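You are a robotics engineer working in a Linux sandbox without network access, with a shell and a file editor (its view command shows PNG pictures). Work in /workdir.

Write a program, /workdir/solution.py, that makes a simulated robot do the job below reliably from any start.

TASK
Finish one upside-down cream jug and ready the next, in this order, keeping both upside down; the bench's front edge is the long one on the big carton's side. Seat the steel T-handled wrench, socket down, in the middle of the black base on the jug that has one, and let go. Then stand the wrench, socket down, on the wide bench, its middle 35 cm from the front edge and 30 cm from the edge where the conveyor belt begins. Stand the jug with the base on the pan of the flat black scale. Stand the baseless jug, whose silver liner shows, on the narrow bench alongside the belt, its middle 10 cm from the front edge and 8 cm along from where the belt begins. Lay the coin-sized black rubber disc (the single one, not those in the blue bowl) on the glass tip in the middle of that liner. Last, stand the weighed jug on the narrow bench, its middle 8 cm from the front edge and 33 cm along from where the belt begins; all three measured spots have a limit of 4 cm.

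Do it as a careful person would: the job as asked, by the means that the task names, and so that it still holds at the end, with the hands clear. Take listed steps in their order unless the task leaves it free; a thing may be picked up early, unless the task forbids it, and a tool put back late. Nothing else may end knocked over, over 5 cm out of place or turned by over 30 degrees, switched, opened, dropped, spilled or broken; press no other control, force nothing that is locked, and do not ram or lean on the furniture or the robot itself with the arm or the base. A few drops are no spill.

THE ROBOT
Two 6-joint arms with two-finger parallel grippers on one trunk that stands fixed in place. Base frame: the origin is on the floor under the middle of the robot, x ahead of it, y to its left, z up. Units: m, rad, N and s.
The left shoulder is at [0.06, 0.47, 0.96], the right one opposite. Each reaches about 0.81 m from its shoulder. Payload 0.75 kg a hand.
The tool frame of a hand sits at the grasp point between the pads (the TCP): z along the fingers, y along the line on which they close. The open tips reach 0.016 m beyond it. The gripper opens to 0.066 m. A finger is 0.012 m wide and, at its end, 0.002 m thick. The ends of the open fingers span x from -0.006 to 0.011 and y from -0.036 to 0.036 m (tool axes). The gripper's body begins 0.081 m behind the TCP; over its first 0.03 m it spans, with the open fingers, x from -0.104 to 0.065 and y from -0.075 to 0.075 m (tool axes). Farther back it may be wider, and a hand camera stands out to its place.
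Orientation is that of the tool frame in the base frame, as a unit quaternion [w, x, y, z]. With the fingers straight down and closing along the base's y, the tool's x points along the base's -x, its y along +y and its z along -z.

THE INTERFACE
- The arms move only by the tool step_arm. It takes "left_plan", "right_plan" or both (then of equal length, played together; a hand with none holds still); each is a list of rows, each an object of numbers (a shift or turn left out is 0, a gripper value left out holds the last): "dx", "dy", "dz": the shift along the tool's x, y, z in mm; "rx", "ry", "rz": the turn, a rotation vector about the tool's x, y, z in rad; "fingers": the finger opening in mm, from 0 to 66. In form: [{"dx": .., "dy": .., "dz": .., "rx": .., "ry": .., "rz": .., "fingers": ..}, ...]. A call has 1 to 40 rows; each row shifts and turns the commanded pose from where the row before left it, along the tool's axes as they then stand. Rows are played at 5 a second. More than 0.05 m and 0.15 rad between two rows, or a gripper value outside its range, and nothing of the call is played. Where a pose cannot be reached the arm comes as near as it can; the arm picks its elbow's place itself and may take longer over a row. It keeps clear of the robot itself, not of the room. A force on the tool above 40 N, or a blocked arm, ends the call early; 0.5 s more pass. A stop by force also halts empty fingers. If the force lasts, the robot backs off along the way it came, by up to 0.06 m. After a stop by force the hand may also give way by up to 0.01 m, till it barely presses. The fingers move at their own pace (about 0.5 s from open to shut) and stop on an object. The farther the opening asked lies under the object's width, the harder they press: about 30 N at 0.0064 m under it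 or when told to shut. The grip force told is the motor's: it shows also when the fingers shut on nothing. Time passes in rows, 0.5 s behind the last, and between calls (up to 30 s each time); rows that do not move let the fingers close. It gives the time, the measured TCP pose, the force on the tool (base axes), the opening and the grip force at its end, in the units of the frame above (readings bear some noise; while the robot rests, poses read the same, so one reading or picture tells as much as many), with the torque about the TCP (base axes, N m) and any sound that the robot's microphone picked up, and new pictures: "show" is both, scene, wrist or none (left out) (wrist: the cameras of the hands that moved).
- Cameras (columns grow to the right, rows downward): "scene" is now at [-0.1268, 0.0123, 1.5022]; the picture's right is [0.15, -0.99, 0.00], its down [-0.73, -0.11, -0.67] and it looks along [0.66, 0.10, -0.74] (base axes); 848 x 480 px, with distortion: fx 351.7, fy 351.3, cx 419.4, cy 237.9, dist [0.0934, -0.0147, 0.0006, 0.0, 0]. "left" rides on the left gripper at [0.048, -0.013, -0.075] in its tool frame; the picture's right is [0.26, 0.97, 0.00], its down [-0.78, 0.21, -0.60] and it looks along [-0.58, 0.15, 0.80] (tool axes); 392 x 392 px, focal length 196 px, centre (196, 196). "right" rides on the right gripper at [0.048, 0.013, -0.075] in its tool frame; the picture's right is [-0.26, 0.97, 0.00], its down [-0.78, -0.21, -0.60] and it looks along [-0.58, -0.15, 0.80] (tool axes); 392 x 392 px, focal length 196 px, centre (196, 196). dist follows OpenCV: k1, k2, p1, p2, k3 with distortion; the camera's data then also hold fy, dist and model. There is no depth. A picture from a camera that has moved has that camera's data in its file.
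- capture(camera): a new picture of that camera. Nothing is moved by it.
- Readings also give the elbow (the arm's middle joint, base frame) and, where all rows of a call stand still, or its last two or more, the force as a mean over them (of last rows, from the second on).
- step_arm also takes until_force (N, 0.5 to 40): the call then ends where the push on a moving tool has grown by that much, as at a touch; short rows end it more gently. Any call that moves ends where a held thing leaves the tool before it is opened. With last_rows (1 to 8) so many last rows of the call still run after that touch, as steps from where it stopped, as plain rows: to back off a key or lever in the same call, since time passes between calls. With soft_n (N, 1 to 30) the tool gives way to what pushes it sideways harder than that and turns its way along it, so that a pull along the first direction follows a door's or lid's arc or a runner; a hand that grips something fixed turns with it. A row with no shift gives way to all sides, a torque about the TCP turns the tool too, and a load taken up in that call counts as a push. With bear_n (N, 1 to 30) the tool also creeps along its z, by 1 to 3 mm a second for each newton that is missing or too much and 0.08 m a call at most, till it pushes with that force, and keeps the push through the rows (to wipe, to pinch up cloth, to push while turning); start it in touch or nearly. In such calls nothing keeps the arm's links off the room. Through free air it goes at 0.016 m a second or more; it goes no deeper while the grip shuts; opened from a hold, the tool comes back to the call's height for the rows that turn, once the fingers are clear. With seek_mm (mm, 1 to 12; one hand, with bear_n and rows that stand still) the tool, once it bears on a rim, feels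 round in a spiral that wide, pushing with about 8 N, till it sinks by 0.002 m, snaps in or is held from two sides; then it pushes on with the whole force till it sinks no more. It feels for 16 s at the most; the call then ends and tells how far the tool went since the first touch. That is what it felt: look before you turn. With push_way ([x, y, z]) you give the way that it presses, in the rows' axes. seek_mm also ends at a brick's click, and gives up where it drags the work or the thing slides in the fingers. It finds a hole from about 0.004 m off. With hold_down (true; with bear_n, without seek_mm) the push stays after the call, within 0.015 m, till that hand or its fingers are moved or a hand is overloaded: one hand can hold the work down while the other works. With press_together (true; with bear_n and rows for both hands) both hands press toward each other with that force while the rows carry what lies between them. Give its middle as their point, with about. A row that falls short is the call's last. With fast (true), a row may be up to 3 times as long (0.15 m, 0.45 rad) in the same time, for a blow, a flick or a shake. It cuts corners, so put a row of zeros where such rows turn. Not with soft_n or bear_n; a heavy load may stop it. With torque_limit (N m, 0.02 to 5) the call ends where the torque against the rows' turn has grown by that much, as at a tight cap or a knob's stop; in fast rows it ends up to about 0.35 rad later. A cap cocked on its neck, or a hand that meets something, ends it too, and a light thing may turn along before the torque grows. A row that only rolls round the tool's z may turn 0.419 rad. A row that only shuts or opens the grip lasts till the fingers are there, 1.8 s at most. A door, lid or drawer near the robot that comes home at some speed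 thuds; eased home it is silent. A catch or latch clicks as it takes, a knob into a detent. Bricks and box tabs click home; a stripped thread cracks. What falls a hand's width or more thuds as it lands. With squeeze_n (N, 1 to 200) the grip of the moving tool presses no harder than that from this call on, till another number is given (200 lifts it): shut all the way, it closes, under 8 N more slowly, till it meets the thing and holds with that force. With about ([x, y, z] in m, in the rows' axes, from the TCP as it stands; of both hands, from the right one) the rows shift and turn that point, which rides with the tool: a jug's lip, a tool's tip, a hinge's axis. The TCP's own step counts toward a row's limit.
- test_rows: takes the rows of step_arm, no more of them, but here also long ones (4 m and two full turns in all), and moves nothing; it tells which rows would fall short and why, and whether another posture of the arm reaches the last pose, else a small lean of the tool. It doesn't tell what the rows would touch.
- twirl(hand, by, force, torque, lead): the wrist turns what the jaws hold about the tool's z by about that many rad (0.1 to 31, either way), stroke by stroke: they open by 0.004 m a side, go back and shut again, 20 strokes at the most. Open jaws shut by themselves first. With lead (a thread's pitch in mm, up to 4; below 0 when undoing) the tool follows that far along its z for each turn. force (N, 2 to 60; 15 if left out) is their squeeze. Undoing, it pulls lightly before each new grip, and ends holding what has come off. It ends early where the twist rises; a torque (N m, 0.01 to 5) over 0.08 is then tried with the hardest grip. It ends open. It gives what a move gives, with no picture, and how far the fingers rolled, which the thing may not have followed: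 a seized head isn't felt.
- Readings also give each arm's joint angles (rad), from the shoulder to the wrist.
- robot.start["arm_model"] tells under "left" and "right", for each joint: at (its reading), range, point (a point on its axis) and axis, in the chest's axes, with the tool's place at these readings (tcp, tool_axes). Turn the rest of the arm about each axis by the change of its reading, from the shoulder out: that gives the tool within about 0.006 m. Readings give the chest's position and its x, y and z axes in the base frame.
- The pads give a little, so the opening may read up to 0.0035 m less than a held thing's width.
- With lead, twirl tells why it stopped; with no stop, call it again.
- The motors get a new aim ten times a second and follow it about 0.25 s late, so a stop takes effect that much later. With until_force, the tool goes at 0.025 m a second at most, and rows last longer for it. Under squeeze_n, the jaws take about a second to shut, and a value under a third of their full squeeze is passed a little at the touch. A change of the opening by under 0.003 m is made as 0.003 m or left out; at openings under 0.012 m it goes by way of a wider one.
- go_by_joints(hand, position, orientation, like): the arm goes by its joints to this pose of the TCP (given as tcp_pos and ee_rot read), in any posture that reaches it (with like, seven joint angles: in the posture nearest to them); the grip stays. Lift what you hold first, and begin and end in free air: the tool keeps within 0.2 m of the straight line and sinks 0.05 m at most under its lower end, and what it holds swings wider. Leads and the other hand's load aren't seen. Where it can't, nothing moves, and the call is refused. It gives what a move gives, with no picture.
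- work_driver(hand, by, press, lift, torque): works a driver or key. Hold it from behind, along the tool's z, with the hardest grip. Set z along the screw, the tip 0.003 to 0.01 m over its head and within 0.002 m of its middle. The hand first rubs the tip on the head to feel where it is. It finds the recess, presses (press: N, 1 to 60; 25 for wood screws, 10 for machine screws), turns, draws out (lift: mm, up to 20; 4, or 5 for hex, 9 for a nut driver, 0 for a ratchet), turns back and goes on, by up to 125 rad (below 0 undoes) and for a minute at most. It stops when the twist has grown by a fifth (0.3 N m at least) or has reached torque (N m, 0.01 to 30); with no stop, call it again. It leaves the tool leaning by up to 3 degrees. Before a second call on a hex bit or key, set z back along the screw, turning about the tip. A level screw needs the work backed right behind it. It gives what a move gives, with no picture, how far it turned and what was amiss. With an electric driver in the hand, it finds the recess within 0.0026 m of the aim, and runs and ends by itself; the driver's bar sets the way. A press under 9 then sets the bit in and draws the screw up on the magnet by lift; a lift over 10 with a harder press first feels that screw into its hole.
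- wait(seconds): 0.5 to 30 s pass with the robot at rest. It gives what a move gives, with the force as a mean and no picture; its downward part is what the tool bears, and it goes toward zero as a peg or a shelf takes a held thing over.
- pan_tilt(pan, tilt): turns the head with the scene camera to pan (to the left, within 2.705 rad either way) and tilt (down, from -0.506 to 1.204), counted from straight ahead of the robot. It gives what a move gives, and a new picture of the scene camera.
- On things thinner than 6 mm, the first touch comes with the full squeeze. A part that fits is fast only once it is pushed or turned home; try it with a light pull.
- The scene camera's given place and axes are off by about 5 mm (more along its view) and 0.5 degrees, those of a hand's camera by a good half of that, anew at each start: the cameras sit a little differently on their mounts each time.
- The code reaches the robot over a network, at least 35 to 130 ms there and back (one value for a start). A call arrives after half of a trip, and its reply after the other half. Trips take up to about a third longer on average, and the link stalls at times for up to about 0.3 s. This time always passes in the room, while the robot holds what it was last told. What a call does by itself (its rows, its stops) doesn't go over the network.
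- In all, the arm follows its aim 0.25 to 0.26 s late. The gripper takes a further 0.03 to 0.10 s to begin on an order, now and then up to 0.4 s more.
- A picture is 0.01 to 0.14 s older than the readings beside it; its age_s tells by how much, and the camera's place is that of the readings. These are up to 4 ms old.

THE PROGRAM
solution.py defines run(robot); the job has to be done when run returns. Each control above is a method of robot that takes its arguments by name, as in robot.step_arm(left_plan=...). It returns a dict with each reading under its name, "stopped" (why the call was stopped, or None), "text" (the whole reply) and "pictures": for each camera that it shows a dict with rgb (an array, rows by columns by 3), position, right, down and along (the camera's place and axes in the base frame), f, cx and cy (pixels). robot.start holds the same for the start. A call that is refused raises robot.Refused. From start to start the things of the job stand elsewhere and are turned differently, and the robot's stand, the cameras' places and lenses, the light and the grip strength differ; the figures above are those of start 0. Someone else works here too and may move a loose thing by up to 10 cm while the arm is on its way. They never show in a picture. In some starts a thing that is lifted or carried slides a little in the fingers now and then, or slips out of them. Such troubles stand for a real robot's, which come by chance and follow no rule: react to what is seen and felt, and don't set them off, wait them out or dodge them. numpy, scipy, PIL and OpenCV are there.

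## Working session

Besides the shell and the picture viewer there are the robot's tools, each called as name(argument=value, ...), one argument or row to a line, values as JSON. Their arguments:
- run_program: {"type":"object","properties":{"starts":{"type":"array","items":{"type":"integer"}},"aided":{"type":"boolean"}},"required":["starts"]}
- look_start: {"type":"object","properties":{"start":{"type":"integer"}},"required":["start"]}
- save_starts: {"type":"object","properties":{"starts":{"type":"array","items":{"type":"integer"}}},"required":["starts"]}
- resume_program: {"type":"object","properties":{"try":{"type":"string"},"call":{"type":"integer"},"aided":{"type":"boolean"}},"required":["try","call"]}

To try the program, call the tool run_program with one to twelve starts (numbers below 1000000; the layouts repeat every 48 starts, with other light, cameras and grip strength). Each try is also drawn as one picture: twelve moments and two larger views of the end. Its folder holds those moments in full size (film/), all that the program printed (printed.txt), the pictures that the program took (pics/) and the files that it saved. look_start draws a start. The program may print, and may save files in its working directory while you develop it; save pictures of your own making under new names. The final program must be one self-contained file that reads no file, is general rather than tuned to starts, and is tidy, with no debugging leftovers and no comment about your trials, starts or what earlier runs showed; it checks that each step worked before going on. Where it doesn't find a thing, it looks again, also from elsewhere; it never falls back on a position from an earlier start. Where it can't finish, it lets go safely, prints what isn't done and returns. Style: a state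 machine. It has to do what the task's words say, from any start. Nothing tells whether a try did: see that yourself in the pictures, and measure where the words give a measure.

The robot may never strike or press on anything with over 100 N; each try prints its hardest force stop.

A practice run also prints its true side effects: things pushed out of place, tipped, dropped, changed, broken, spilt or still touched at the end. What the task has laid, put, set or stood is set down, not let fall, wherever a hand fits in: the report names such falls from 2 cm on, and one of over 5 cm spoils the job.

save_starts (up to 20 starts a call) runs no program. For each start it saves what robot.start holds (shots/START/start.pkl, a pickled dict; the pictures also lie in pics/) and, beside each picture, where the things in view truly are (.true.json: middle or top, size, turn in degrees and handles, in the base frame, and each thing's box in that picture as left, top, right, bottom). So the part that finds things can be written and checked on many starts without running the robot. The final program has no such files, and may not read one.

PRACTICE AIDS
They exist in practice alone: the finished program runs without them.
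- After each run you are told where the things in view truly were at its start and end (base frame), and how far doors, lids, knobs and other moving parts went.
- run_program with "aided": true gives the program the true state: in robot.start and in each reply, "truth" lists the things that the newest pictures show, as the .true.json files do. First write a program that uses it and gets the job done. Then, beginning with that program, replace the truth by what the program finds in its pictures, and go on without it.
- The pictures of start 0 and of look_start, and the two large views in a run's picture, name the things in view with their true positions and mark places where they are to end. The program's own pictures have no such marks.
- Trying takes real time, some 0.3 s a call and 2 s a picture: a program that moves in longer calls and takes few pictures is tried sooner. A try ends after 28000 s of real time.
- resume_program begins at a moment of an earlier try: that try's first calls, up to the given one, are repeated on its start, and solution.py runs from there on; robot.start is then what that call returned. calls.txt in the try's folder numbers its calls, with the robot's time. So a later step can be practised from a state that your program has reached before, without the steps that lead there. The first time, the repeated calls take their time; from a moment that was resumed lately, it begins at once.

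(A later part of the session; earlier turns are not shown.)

```bash
cd /workdir && ls && wc -l src/*.py && cat src/p3*.py
```

```text
build.sh
dev
pics
py
runs
shots
solution.py
src
src_bak_0340
src_bak_0430
src_bak_0600
src_bak_0730
src_bak_0840
src_bak_1100
start0
tab.py
view
  101 src/p0_head.py
  438 src/p1_shapes.py
  241 src/p2_vision.py
  387 src/p3_arm.py
   67 src/p4_holds.py
  415 src/p5_cell.py
  364 src/p6_job.py
 2013 total


# ---------------------------------------------------------------- the arms

SIDE = {"left": 1, "right": -1}
UPPER_ARM, UPPER_BEND, FOREARM, HAND = 0.30585, 0.196, 0.3, 0.1997
LIMITS = np.array([[-3.054, 3.054], [-1.815, 1.221], [0.035, 3.106], [-3.054, 3.054], [-1.832, 2.199], [-3.054, 3.054]])
WIDE_OPEN = 0.066
HIGH = 1.1                     # of the TCP, for travelling over the things


def rot_y(angle):
    c, s = np.cos(angle), np.sin(angle)
    return np.array([[c, 0, s], [0, 1, 0], [-s, 0, c]])


def rot_z(angle):
    c, s = np.cos(angle), np.sin(angle)
    return np.array([[c, -s, 0], [s, c, 0], [0, 0, 1]])


class Chain:
    """The kinematics of one arm."""

    def __init__(self, hand):
        self.shoulder = np.array([0.06, 0.47 * SIDE[hand], 0.96])
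        self.mirror = np.where([1, 0, 0, 1, 0, 1], -SIDE[hand], 1.0)

    def links(self, q):
        """The elbow, the wrist and the tool's pose."""
        swivel, shoulder, elbow, roll, bend, spin = q * self.mirror
        elbow_at = self.shoulder + UPPER_ARM * (rot_z(swivel) @ rot_y(shoulder + UPPER_BEND))[:, 2]
        forearm = rot_z(swivel) @ rot_y(shoulder + elbow)
        wrist_at = elbow_at + FOREARM * forearm[:, 2]
        R = forearm @ rot_z(roll) @ rot_y(bend) @ rot_z(spin)
        return elbow_at, wrist_at, Pose(wrist_at + HAND * R[:, 2], R)

    def forward(self, q):
        return self.links(q)[2]

    def stretch(self, q):
        return length(self.links(q)[1] - self.shoulder)

    def reach(self, q):
        return length((self.forward(q).p - self.shoulder)[:2])

    def levers(self, q, point=np.zeros(3)):
        """How a point of the tool moves with each joint."""
        return (np.array([self.forward(q + 1e-4 * e).put(point) for e in np.eye(6)]) - self.forward(q).put(point)) / 1e-4

    def inverse(self, pose, near=None):
        """Joint angles with the elbow up, or None beyond reach; near picks the wrist's posture."""
        wrist = pose.p - HAND * pose.R[:, 2] - self.shoulder
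        d = length(wrist)
        if not 0.12 < d < UPPER_ARM + FOREARM - 0.002:
            return None
        swivel, slope = bearing(wrist), np.arctan2(length(wrist[:2]), wrist[2])
        shoulder = slope - np.arccos((UPPER_ARM ** 2 + d * d - FOREARM ** 2) / (2 * UPPER_ARM * d)) - UPPER_BEND
        pitch = slope + np.arccos((FOREARM ** 2 + d * d - UPPER_ARM ** 2) / (2 * FOREARM * d))
        M = (rot_z(swivel) @ rot_y(pitch)).T @ pose.R
        roll, bend, spin = bearing(M[:, 2]), np.arccos(np.clip(M[2, 2], -1, 1)), np.arctan2(M[2, 1], -M[2, 0])
        ways = np.array([[swivel, shoulder, pitch - shoulder, roll, bend, spin],
                         [swivel, shoulder, pitch - shoulder, wrap(roll + np.pi), -bend, wrap(spin + np.pi)]]) * self.mirror
        if near is None:
            return min(ways, key=lambda q: abs(q[3]))
        ways[:, 3::2] = near[3::2] + wrap(ways[:, 3::2] - near[3::2])
        return min(ways, key=lambda q: np.abs(q - near).sum())


def margin(q):
    return -1.0 if q is None else min((q - LIMITS[:, 0]).min(), (LIMITS[:, 1] - q).min())


def eased(duration):
    t = np.linspace(0, 1, int(duration * 7.5) + 3)[1:]
    return t * t * (3 - 2 * t)


class Link:
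    """The robot and its latest readings."""

    def __init__(self, robot):
        self.robot = robot
        self.now = dict(robot.start)

    def call(self, name, **arguments):
        try:
            reply = getattr(self.robot, name)(**arguments)
        except self.robot.Refused as refusal:
            raise Refusal(f"{name} was refused: {refusal}") from refusal
        self.now.update(reply)
        return reply


class Arm(Chain):
    """Moves one arm so that the tool, not only its command, follows a path.

    Each joint trails its command by a dead band of friction. The band's middle is learnt from the
    readings, and the command leads the joint by half the band. The tool's true axes differ from the
    read ones by a skew, which is learnt from how upright things look to the hand's camera."""

    BODY = np.vstack([grid([-0.028, 0.028], np.linspace(-0.075, 0.075, 7), [-0.081, -0.112]),
                      grid([-0.104, -0.065], [-0.022, 0.022], [-0.095, -0.125]),
                      grid([0.062], [-0.026, 0.026], [-0.065, -0.095]),
                      grid([-0.03, 0.03], [-0.025, 0.025], [-0.15, -0.2])])

    def __init__(self, link, hand):
        super().__init__(hand)
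        self.link, self.hand = link, hand
        self.aim = self.forward(self.joints())
        self.sag = np.zeros(6)
        self.skew = np.eye(3)
        self.mount = None
        self.offset = np.zeros(3)  # where this hand finds things, less where the head finds them
        self.load = None           # what it holds

    def read(self, name):
        return self.link.now[f"{self.hand}_{name}"]

    def joints(self):
        """The joint angles, made finer by the reading of the TCP."""
        q = np.delete(np.array(self.read("joint angles"), float), 2)
        return q + np.linalg.lstsq(self.levers(q).T, self.read("tcp_pos") - self.forward(q).p, rcond=0.1)[0]

    def read_pose(self):
        return self.forward(self.joints())

    def width(self):
        return self.read("gripper_width")

    def holds(self):
        return bool(self.load) and self.width() > 0.4 * self.load.width

    def is_laden(self):
        return bool(self.load) and not isinstance(self.load.shape, Disc)

    def is_overdrawn(self, q):
        """Whether the load is so far out that the shoulder can hardly lift it."""
        return self.is_laden() and self.reach(q) > 0.64

    def is_taxed(self, q):
        """Whether the friction of shoulder and elbow passes for a hard push if one lifts while the other sinks."""
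        return self.stretch(q) > (0.51 if self.is_laden() else 0.575)

    def tool(self, q=None):
        pose = self.read_pose() if q is None else self.forward(q)
        return Pose(pose.p, pose.R @ self.skew)

    def solve(self, tool, near=None):
        return self.inverse(Pose(tool.p, tool.R @ self.skew.T), near)

    def strain(self, tool):
        """How awkward a pose is: near a joint's limit, at full stretch or with a straight wrist."""
        q = self.solve(tool)
        if margin(q) < 0.06:
            return np.inf
        stretch = self.stretch(q)
        return (4 * max(0.3 - margin(q), 0) + 30 * max(stretch - 0.52, 0) + 200 * max(stretch - 0.58, 0)
                + 4 * max(0.35 - abs(q[4]), 0) * (0.5 + abs(q[3])) + 40 * max(0.2 - abs(q[4]), 0)
                + 0.3 * q[3] ** 2 + 0.05 * q[5] ** 2)

    def level(self, thing):
        """Corrects the skew by a thing that is known to be upright, and gives that thing's corrected pose."""
        tool = self.tool()
        skew = turn_of(self.read_pose().R.T @ turn(-thing.tilt()) @ tool.R)
        self.skew = turn(skew * min(1.0, 0.14 / max(length(skew), 1e-6)))
        return self.tool() @ tool.inverse() @ thing

    def body(self, q):
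        """Points on the hand and the forearm."""
        elbow, wrist, _ = self.links(q)
        forearm = np.linspace(elbow, wrist, 7) - 0.035 * UP
        return np.vstack([self.tool(q).put(self.BODY), forearm])

    def friction(self, q):
        """Middle and half width of each joint's dead band."""
        _, wrist, tool = self.links(q)
        reach = length(((tool.p + wrist) / 2 - self.shoulder)[:2])
        middle = self.sag + np.array([0, 0.005 + 0.03 * reach, 0.003, 0, 0.001, 0])
        if self.is_laden():
            middle += self.reach(q) * np.array([0, 0.03, 0.006, 0, 0, 0])
        return middle, np.array([0.003, 0.002 + 0.039 * reach, 0.008, 0.0025, 0.0045, 0.003])

    def lag(self):
        q = self.joints()
        commanded = self.inverse(self.aim, q)
        return self.friction(q)[0] if commanded is None else np.clip(q - commanded, -0.08, 0.08)

    def call(self, name, **arguments):
        reply = self.link.call(name, **arguments)
        if reply["stopped"]:
            self.aim = self.read_pose()
            kind = Overload if "force" in reply["stopped"] else Trouble
            raise kind(f"the {self.hand} arm was stopped: {reply['stopped']}")
        return reply

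    def send(self, poses, fingers=None, rest=0, **options):
        rows = []
        for pose in poses:
            step = self.aim.inverse() @ pose
            spin = turn_of(step.R)
            parts = int(max(length(step.p) / 0.045, length(spin) / 0.14)) + 1
            for k in range(parts):
                shift = turn(spin * k / parts).T @ step.p * 1000 / parts
                rows.append(dict(zip(("dx", "dy", "dz", "rx", "ry", "rz"), np.r_[shift, spin / parts].tolist())))
            self.aim = pose
        rows += [{"dx": 0.0} for _ in range(rest)]
        if fingers is not None:
            rows[0]["fingers"] = float(fingers * 1000)
        for first in range(0, len(rows), 40):
            reply = self.call("step_arm", **{self.hand + "_plan": rows[first:first + 40]}, **options)
            if "out of reach" in reply["text"]:
                self.aim = self.read_pose()
                self.reset()
                raise Trouble(f"the {self.hand} arm fell short")
        return reply

    def by_joints(self, q):
        q = q - self.friction(q)[0]
        pose = self.forward(q)
        self.call("go_by_joints", hand=self.hand, position=pose.p.tolist(), like=np.insert(q, 2, 0.0).tolist(),
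                  orientation=np.roll(Rotation.from_matrix(pose.R).as_quat(), 1).tolist())
        self.aim = pose

    def reset(self):
        """Makes the commanded pose known exactly, from which the rows are counted."""
        with suppress(Refusal):
            self.by_joints(self.joints())

    def relax(self):
        """Puts the command in the middle of the dead bands, so that the arm stays put when the fingers move."""
        q = self.joints()
        self.send([self.forward(q - self.friction(q)[0])])

    def follow(self, path, **options):
        """Plays a path, and resumes it after a stop that the joints' friction may have caused."""
        for _ in range(3):
            try:
                return self.play(self.stairs(path), **options)
            except Overload:
                q = self.joints()
                if not self.is_taxed(q) or (self.load and not self.holds()):
                    raise
                path = path[np.argmin(length(np.array(path) - q)):]
                path = self.swung(q, path[0], 0.08) + path[1:]
        return self.play(self.stairs(path), **options)

    def stairs(self, path):
        """The path with a taxed shoulder and elbow taking turns where they would work against each other."""
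        points, rows = np.array([self.joints(), *path]), []
        steps = np.diff(points, axis=0)[:, 1:3] * [0.6, 0.35]
        rise = 0.02 if self.load and isinstance(self.load.shape, Jug) else 0.04
        for opposed, part in groupby(range(len(path)), lambda k: steps[k].prod() < 0 and self.is_taxed(path[k])):
            part = list(part)
            if not opposed:
                rows += [path[k] for k in part]
                continue
            climbed = np.r_[0, np.cumsum(np.abs(steps[part]).min(1))]
            marks = np.linspace(0, climbed[-1], int(climbed[-1] / rise) + 2)
            corners = np.column_stack([np.interp(marks, climbed, joint) for joint in points[part[0]:part[-1] + 2].T])
            for a, b in zip(corners, corners[1:]):
                top = (a + b) / 2
                lifted = top[1:3] - np.minimum(a, b)[1:3]
                top += [0, *-lifted, 0, lifted.sum() * np.cos(top[3]), 0]
                rows += self.swung(a, top, 0.08) + self.swung(top, b, 0.08)
        return rows

    def play(self, path, **options):
        """Plays a list of joint angles, one a row. A taxed shoulder or elbow that rests leans the other's way."""
        before, lag = self.joints(), self.lag()
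        q, way, poses = before, np.zeros(6), []
        for goal in path:
            moving = np.abs(goal - q) > 0.0015
            way, q = np.where(moving, np.sign(goal - q), way), np.where(moving, goal, q)
            if moving[1] != moving[2] and self.is_taxed(goal):
                way[1:3] = way[1:3] @ moving[1:3] * np.where(moving[1:3], 1, [0.9, 1.2])
            middle, half = self.friction(goal)
            lag = np.where(way == 0, lag, middle - way * half)
            poses.append(self.forward(goal - lag))
        reply = self.send(poses, **options)
        lag, (middle, half) = self.lag(), self.friction(path[-1])
        slid = (self.joints() - before) * way > 0.004
        self.sag += 0.5 * (np.where(slid, lag + way * half, np.clip(middle, lag - half, lag + half)) - middle)
        return reply

    def swing(self, path, **options):
        """Follows a path in free air. Rows cannot take the wrist through its straight posture; the joints can."""
        for bent, part in groupby(range(len(path)), lambda k: abs(path[k][4]) > 0.17):
            part = list(part)
            if not bent:
                with suppress(Refusal):
                    self.by_joints(path[min(part[-1] + 1, len(path) - 1)])
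                    continue
            self.follow([path[k] for k in part], **options)

    def straight(self, q, tools, speed):
        """Joint angles from q along straight lines through the tool poses, or None."""
        poses = [self.tool(q), *tools]
        legs = [(a, b.p - a.p, turn_of(a.R.T @ b.R)) for a, b in zip(poses, poses[1:])]
        ends = np.cumsum([max(length(shift), length(spin) / 5, 1e-4) / speed for _, shift, spin in legs])
        path = []
        for s in np.interp(eased(ends[-1]) * ends[-1], np.r_[0, ends], np.arange(len(legs) + 1)):
            k = min(int(s), len(legs) - 1)
            start, shift, spin = legs[k]
            before, q = q, self.solve(Pose(start.p + shift * (s - k), start.R @ turn(spin * (s - k))), q)
            if margin(q) < 0.01 or np.abs(q - before).max() > 0.5:
                return None
            path.append(q)
        return path

    def swung(self, q, goal, speed):
        """Joint angles from q to the goal's, each joint going evenly."""
        duration = np.max(np.abs(goal - q) * [0.5, 0.5, 0.4, 0.2, 0.25, 0.2]) / speed
        return [q + (goal - q) * s for s in eased(duration)]

    def move(self, *tools, speed=0.12, **options):
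        path = self.straight(self.joints(), tools, speed)
        if path is None:
            raise Trouble(f"the {self.hand} arm cannot reach {np.round(tools[-1].p, 2)}")
        return self.follow(path, **options)

    def rise(self, height):
        """Lifts the tool; where the shoulder is too weak for that, by the elbow."""
        q = self.joints()
        shift = self.links(q - [0, 0, height / FOREARM, 0, 0, 0])[1] - self.links(q)[1]
        lifted = self.solve(self.tool().shifted(shift), q)
        if self.is_overdrawn(q) and margin(lifted) > 0.01:
            self.follow(self.swung(q, lifted, 0.05))
        else:
            self.move(self.tool().shifted(height * UP), speed=0.05)
        if self.is_taxed(self.joints()):
            self.relax()

    def inch(self, shift, lip=-1.0):
        """Shifts the load finely: sideways by swivel and wrist and, while it is true sideways, down by the shoulder.

        The joints move in jerks, so each step goes by the readings. The last part of the way, as long as lip,
        is not steered. It ends where the load is held up."""
        foot, q, way = self.load.pose.p, self.joints(), np.zeros(6)
        goal, command = self.tool().put(foot) + shift, q - self.lag()
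        for _ in range(30):
            before, q = q, self.joints()
            miss, levers = goal - self.tool(q).put(foot), self.levers(q, self.skew @ foot)
            need, (middle, half) = np.zeros(6), self.friction(q)
            if -miss[2] > lip:
                need[[0, 4]] = np.linalg.solve(levers[[0, 4], :2].T, miss[:2])
            aside, lead = np.abs(need) * length(levers), command - q + middle
            pushed = np.sign(need) * (aside > 0.0006)
            if shift[2] < 0 and miss[2] < -0.001 and lead[1] < half[1] + 0.014 and aside.max() < 0.001:
                pushed[1], need[1] = 1, miss[2] / levers[1, 2]
            if not pushed.any() and not way.any():
                return
            lead = np.maximum(pushed * lead, 0.4 * half) + np.clip(0.6 * np.abs(need), 0.0015, 0.004)
            held = command - np.where(way == 0, q - before, 0.004 * way)
            command, way = np.where(pushed == 0, held, q - middle + pushed * lead), pushed
            self.send([self.forward(command)])

    def settle(self, tool, within):
        for _ in range(4):
            miss = self.tool().inverse() @ tool
            if length(miss.p) < within and length(turn_of(miss.R)) < 10 * within:
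                break
            self.move(tool, speed=0.04)

    def touch_down(self, press, most):
        """Sinks in small steps till the tool stays behind its command by press more than it did in the air."""
        start, least = self.aim.p[2], np.inf
        self.move(self.tool().shifted(-0.003 * UP), speed=0.02)
        while start - self.aim.p[2] < most + press + 0.03:
            behind = self.read_pose().p[2] - self.aim.p[2]
            least = min(least, behind)
            if behind - least > press or self.read("wrist_force")[2] > 18:
                return True
            self.send([self.aim.shifted(-0.003 * UP)])
        return False

    def grip(self, opening, force=200):
        self.send([], fingers=opening, rest=6, squeeze_n=force)
        return self.width()

    def picture(self):
        return self.send([], rest=1, show="wrist")["pictures"].get(self.hand) or \
            self.link.call("capture", camera=self.hand)["pictures"][self.hand]

    def look(self):
        picture, tool = self.picture(), self.tool()
        return View(picture, tool @ self.mount).without((Fingers(self.width()), tool))
```

```bash
cd /workdir && cat src/p6*.py
```

```text
# ---------------------------------------------------------------- the job

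SPOTS = {"wrench": (0.35, 0.30), "baseless": (0.10, -0.08), "based": (0.08, -0.33)}
SPOT_LIMIT, HEAD_ERROR = 0.04, 0.008
SPARE_SPOTS = grid([0.07, 0.15, 0.23], np.linspace(-0.33, 0.15, 7))
SEAT_LIMITS = {"wrench": (0.004, 0.003, 0.09), "disc": (0.003, 0.0025, 0.15)}    # aside, too high, leaning
MOST_TRIES, MOST_NUDGES = 14, 3


class Job(Cell):
    """Each state looks whether its step is done. If so it names the next state, else it acts and looks again."""

    STEPS = {
        "prepare": "getting ready",
        "seat_wrench": "seating the wrench in the base",
        "stand_wrench": "standing the wrench on the wide bench",
        "weigh_jug": "standing the jug with the base on the scale",
        "stand_baseless": "standing the baseless jug on the narrow bench",
        "lay_disc": "laying the disc on the glass tip",
        "stand_weighed": "standing the weighed jug on the narrow bench",
        "look_over": "making sure that all still stands",
    }

    def __init__(self, robot):
        super().__init__(robot)
        self.weighed, self.nudges = False, 0
        self.slants = cycle([0.0, 0.7, -0.7])    # so that looks at the same thing differ

    def run(self):
        state, tries = "prepare", dict.fromkeys(self.STEPS, 0)
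        while state in self.STEPS and tries[state] < MOST_TRIES:
            tries[state] += 1
            try:
                if any(arm.load for arm in self.arms.values()):
                    raise Trouble("a hand is not free")
                state = getattr(self, state)()
                if not tries.get(state):
                    self.tried_holds.clear()
            except Trouble as trouble:
                print(f"Trouble while {self.STEPS[state]}: {trouble}.")
                self.let_go()
        if state == "done":
            print("The job is done.")
        else:
            self.give_up()
            print("Not done: " + "; ".join(list(self.STEPS.values())[list(self.STEPS).index(state):]) + ".")

    # ---- the states

    def prepare(self):
        for arm in self.arms.values():
            if not arm.mount:
                arm.reset()
                self.calibrate(arm)
                self.park(but=self.arms["right"] if arm.hand == "left" else None)
        return "seat_wrench"

    def seat_wrench(self):
        if self.is_seated("wrench"):
            return "stand_wrench"
        self.survey("based", "wrench")
        jug, wrench = self.things["based"], self.things["wrench"]
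        seats = [jug @ upright(BasedJug.SEAT * UP, np.pi / 4 + k * np.pi / 2) for k in range(4)]
        goals = [(seat, 0.3 * abs(wrap(seat.yaw() - wrench.yaw())) + self.onward_strain(seat)) for seat in seats]
        arm, seat = self.fetch("wrench", goals, 0.03)
        self.persist(self.insert, arm, jug.inverse() @ seat)
        return "seat_wrench"

    def stand_wrench(self):
        if self.on_jug("wrench") and "wrench" not in self.riding:
            self.inspect("wrench", afresh=True)
        self.survey("wrench")
        if self.stands_on("wrench", self.spot_of("wrench")):
            return "weigh_jug"
        self.move_to("wrench", self.spot_of("wrench"), 0.028)
        return "stand_wrench"

    def weigh_jug(self):
        if not self.weighed:
            self.survey("based", "scale")
            self.weighed = self.stands_on("based", self.pan())
        if self.weighed:
            return "stand_baseless"
        self.move_to("based", self.pan(), 0.04, [self.spot_of("baseless").p])
        return "weigh_jug"

    def stand_baseless(self):
        self.survey("baseless")
        if self.stands_on("baseless", self.spot_of("baseless")):
            return "lay_disc"
        later = self.spot_of("based").p
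        self.move_to("baseless", self.spot_of("baseless"), 0.022, [later, later + 0.07 * LEFT])
        return "stand_baseless"

    def lay_disc(self):
        if self.is_seated("disc"):
            return "stand_weighed"
        self.nudges += 1
        if "disc" in self.riding and self.nudges <= MOST_NUDGES and self.nudge_disc():
            return "lay_disc"
        self.nudges = 0
        self.survey("baseless", "disc")
        jug = self.things["baseless"]
        goals = [(upright(jug.put(BaselessJug.SEAT * UP), yaw), 0.2 * abs(yaw)) for yaw in np.arange(-12, 12) * np.pi / 12]
        arm, seat = self.fetch("disc", goals, 0.03)
        self.lay(arm, jug.inverse() @ seat)
        return "lay_disc"

    def stand_weighed(self):
        self.survey("based")
        if self.stands_on("based", self.spot_of("based")):
            return "look_over"
        self.move_to("based", self.spot_of("based"), 0.02)
        return "stand_weighed"

    def look_over(self):
        self.survey(*SPOTS)
        for name, state in zip(SPOTS, ("stand_wrench", "stand_baseless", "stand_weighed")):
            if not self.stands_on(name, self.spot_of(name), slack=HEAD_ERROR):
                return state
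        return "done"

    # ---- where things belong

    def spot_of(self, name):
        return self.bench @ upright((*SPOTS[name], 0.0))

    def middle_of(self, name, place):
        """The point of a thing that belongs over the place: on the pan, that is the jug's axis."""
        return SHAPES[name].middle if place.p[2] < BENCH_HEIGHT + 0.005 else np.zeros(3)

    def stands_on(self, name, place, slack=0.0):
        miss = self.things[name].put(self.middle_of(name, place)) - place.p
        return length(miss[:2]) < SPOT_LIMIT - HEAD_ERROR - length(SHAPES[name].middle) + slack and abs(miss[2]) < 0.05

    def goals(self, name, start, place, later=()):
        """The poses that put a thing on a place, with their costs in turning, crowding and blocking later places."""
        shape, goals = SHAPES[name], []
        is_jug = isinstance(shape, Jug)
        for by in np.linspace(-1.8, 1.8, 19) if is_jug else np.arange(-12, 12) * np.pi / 12:
            goal = upright(place.p, start.yaw() + by) @ upright(-self.middle_of(name, place))
            way = [upright(start.p + (goal.p - start.p) * s, start.yaw() + by * s) for s in (0.25, 0.5, 0.75)] * is_jug
            room = min(self.clearance(pose.put(shape.skin()) + 0.045 * UP, name) for pose in [*way, goal])
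            blocking = sum(max(0.13 - length((goal.put(0.13 * AHEAD) - point)[:2]), 0) for point in later)
            if room > 0.002:
                goals.append((goal, (0.6 if is_jug else 0.1) * abs(by) + 150 * max(0.025 - room, 0) + 20 * blocking))
        return goals

    def spare_goals(self, name, start):
        """The poses on free bench at which a thing may be left for a while, with their costs."""
        goals = []
        for inward, along in SPARE_SPOTS:
            place = self.bench @ upright((inward, along, 0.0))
            room = self.clearance(place.p + np.outer([0.2], UP), name)
            free = self.clearance(place.put(SHAPES[name].skin()) + 0.005 * UP, name) > 0.012
            if free and ("scale" in self.things or inward < 0.1) and length(place.p - start.p) > 0.05:
                goals += [(goal, cost + 60 * max(0.12 - room, 0) + 4 * abs(along))
                          for goal, cost in self.goals(name, start, place)]
        return goals

    def onward_strain(self, seat):
        """How hard it would be for the left hand to take the wrench from this seat."""
        return min(6.0, *(self.arms["left"].strain(seat @ hold.tool) + hold.cost for hold in HOLDS["wrench"]))

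    # ---- moving them

    def fetch(self, name, goals, height):
        """Takes and lifts a thing so that it can go to one of the goals; gives the arm and that goal."""
        choice = self.choose(name, goals)
        chosen = choice or self.choose(name, self.spare_goals(name, self.things[name]))
        if not chosen:
            self.false_leads += [(name, self.things[name])] * 2 * (name == "disc")
            raise Trouble(f"no hand can take the {name} where it has to go")
        arm, hold, goal = chosen
        self.take(arm, name, hold)
        self.lift(arm, height)
        if not choice:
            self.carry(arm, goal)
            raise Trouble(f"the {name} had to be set down elsewhere for a better hold")
        return arm, goal

    def move_to(self, name, place, height, later=()):
        goals = self.goals(name, self.things[name], place, later)
        arm, goal = self.fetch(name, goals, height)
        self.persist(self.carry, arm, [*self.easiest(arm, goals), goal][0])

    def easiest(self, arm, goals):
        """The goals at which this hand can best leave its load, as that now sits in the fingers."""
        costs = [(cost + self.placing_cost(arm, self.holding(arm, goal.shifted(arm.offset)), arm.load.name), goal)
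                 for goal, cost in goals]
        return leading([(-cost, goal) for cost, goal in costs if cost < np.inf], 3)

    def persist(self, action, arm, target):
        """Tries an action with a load again while that is still held, after a new look at the things."""
        for _ in range(2):
            try:
                return action(arm, target)
            except Trouble as trouble:
                if not arm.holds():
                    raise
                print(f"Trouble with the {arm.load.name}: {trouble}.")
                self.lift_clear(arm)
                if action != self.carry:
                    self.survey(JUG_OF[arm.load.name])
        return action(arm, target)

    def compare(self, arm, seat, extent=0.004):
        """Measures the load and its jug in one picture; gives the seat's pose, and the load's in the seat's frame."""
        view = arm.look()
        self.check_load(arm, view)
        if arm.load.is_askew:
            raise Trouble(f"the {arm.load.name} sits askew in the fingers")
        seat = self.measure(arm, JUG_OF[arm.load.name], extent, view) @ seat
        return seat, seat.inverse() @ arm.tool() @ arm.load.pose

    def steer(self, arm, seat, height, speed=0.04):
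        """Moves the load to a height over its seat, which is given in the jug's frame."""
        jug = self.things[JUG_OF[arm.load.name]].shifted(arm.offset)
        arm.move(self.holding(arm, jug @ seat @ upright(height * UP)), speed=speed)

    def hover(self, arm, seat, lip):
        """Steers the load by the camera till it hangs true over its seat's lip; gives the way from there to the seat."""
        self.steer(arm, seat, lip + 0.007)
        for _ in range(10):
            place, miss = self.compare(arm, seat)
            way = place.R @ -miss.p
            if length(way[:2]) > 0.005 or not 0.002 < miss.p[2] - lip < 0.014 or length(turn_of(miss.R)) > 0.035:
                self.steer(arm, seat, lip + 0.007)
            elif length(way[:2]) > 0.001:
                arm.inch(way * [1, 1, 0])
            else:
                return way
        raise Trouble(f"the {arm.load.name} does not come to rest over its seat")

    def offer(self, arm, seat, lip):
        """Lowers the load into its seat till it is held up; gives the height that it then has over the seat."""
        way = self.hover(arm, seat, lip)
        bottom = arm.tool().p[2] + way[2]
        arm.inch(way + 0.002 * UP, lip - 0.001)
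        return arm.tool().p[2] - bottom

    def insert(self, arm, seat):
        """Steers the held wrench into the base, each attempt a little beside the last, and lets it go."""
        over = self.holding(arm, self.things["based"].shifted(arm.offset) @ seat @ upright(0.045 * UP))
        self.travel(arm, over.shifted(over.R @ [-0.012, 0.05 * SIDE[arm.hand], 0.0]), then=over)
        self.compare(arm, seat, 0.04)
        self.steer(arm, seat, 0.03, speed=0.06)
        for attempt in range(8):
            self.offer(arm, seat @ upright(0.0007 * np.sqrt(attempt) * heading(2.4 * attempt)), BasedJug.LIP)
            miss = self.compare(arm, seat)[1]
            if miss.p[2] + Wrench.OUTER * length(miss.tilt()) < BasedJug.LIP - 0.003:
                arm.touch_down(0.004, 0.012)
                return self.release(arm)
            arm.rise(0.01)
        raise Trouble("the wrench does not go into the base")

    def lay(self, arm, seat):
        """Steers the held disc onto the glass tip and lets it go."""
        jug = self.things["baseless"].shifted(arm.offset)
        tool = self.holding(arm, jug @ seat)
        self.travel(arm, self.vantage(arm, tool, jug.put(Jug.top * UP), 0.25), then=tool)
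        self.compare(arm, seat, 0.04)
        self.steer(arm, seat, 0.045, speed=0.08)
        self.compare(arm, seat, 0.012)
        self.steer(arm, seat, 0.025)
        for _ in range(3):
            if self.offer(arm, seat, BaselessJug.LIP) < BaselessJug.LIP + 0.001:
                return self.release(arm)
        raise Trouble("the disc does not come down on the tip")

    def nudge_disc(self):
        """Pushes a disc that leans on the glass tip home, by shutting the fingers part way along its slope."""
        lying = self.riding["disc"]
        aside, downhill = length(lying.p[:2]), unit(lying.R[:, 2] * [1, 1, 0])
        if aside > Disc.RADIUS or length(lying.tilt()) < 0.2:
            return False
        self.riding["disc"] = upright(BaselessJug.SEAT * UP - 0.002 * (downhill + UP), bearing(downhill))
        self.things["disc"] = self.things["baseless"] @ self.riding["disc"]
        holds = [hold._replace(opening=min(hold.opening + 2 * aside, WIDE_OPEN))
                 for hold in HOLDS["disc"] if abs(hold.tool.R[0, 1]) > 0.99]
        choice = self.choose("disc", [(self.things["disc"], 0.0)], holds)
        if choice:
            arm, hold, _ = choice
            self.approach(arm, "disc", hold)
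            arm.grip(0.028, hold.force)
            self.withdraw(arm, hold.opening)
        return bool(choice)

    def inspect(self, name, afresh):
        """Looks how a thing lies on its jug, from where the hand is or afresh; gives its pose in the seat's frame."""
        under, height = JUG_OF[name], SHAPES[JUG_OF[name]].SEAT * UP
        self.riding.pop(name, None)
        if afresh:
            self.survey(under)
        point = self.things[under].put(height)
        arm = min(self.arms.values(), key=lambda arm: length((arm.shoulder if afresh else arm.tool().p) - point))
        if afresh:
            above = fingers_down(point, bearing(point - arm.shoulder) + next(self.slants), 0.2)
            self.travel(arm, self.vantage(arm, above, point + arm.offset, 0.18 if name == "disc" else 0.21))
        with suppress(Trouble):
            view = arm.look()
            jug = self.measure(arm, under, 0.04 if afresh else 0.012, view)
            seat = upright(jug.put(height), self.things[name].yaw())
            seen = find_resting(view, SHAPES[name], seat)
            if seen.share > 0.6 and seen.count > 35:
                self.riding[name], self.things[name] = jug.inverse() @ seen.pose, seen.pose.shifted(-arm.offset)
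                return seat.inverse() @ seen.pose
        return None

    def is_seated(self, name):
        """Whether a thing lies in its seat; where the first look leaves doubt, a second one decides."""
        for afresh in (False, True):
            miss = self.on_jug(name) and self.inspect(name, afresh)
            if miss:
                worst = np.max(np.array([length(miss.p[:2]), miss.p[2], length(miss.tilt())]) / SEAT_LIMITS[name])
                if worst < 1:
                    self.riding[name] = upright(self.riding[name].p - miss.p[2] * UP, self.riding[name].yaw())
                if not 1 <= worst < 2:
                    return worst < 1
        return False

    def let_go(self):
        """Sets down what a hand still holds on free bench, and frees the hands."""
        self.riding.clear()
        for arm in self.arms.values():
            if arm.holds():
                self.lift_clear(arm)
            for goal in self.refuges(arm) if arm.holds() else ():
                if arm.holds():
                    with suppress(Trouble):
                        self.carry(arm, goal)
            with suppress(Trouble):
                if arm.load and not arm.holds():
                    self.unload(arm)
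                if not arm.load and arm.tool().p[2] < HIGH:
                    arm.grip(max(arm.width(), 0.04))
                    arm.move(backed(arm.tool(), 0.05), speed=0.06)
                    arm.reset()

    def refuges(self, arm):
        """The best poses at which this hand can leave its load."""
        name, origin = arm.load.name, arm.load.origin.shifted(-arm.offset)
        now = (arm.tool() @ arm.load.pose).shifted(-arm.offset)
        goals = self.spare_goals(name, now)
        if name == "wrench":
            goals += self.goals(name, now, self.spot_of(name))
        if origin.p[2] < BENCH_HEIGHT + 0.05:
            goals.append((upright(origin.p, origin.yaw()), -5.0))
        return self.easiest(arm, goals)

    def give_up(self):
        """Lowers what could not be put aside where it is, and takes the hands away."""
        for arm in self.arms.values():
            if arm.holds():
                with suppress(Trouble):
                    self.set_down(arm, 0.4)
        with suppress(Trouble):
            self.park()


def run(robot):
    Job(robot).run()
```

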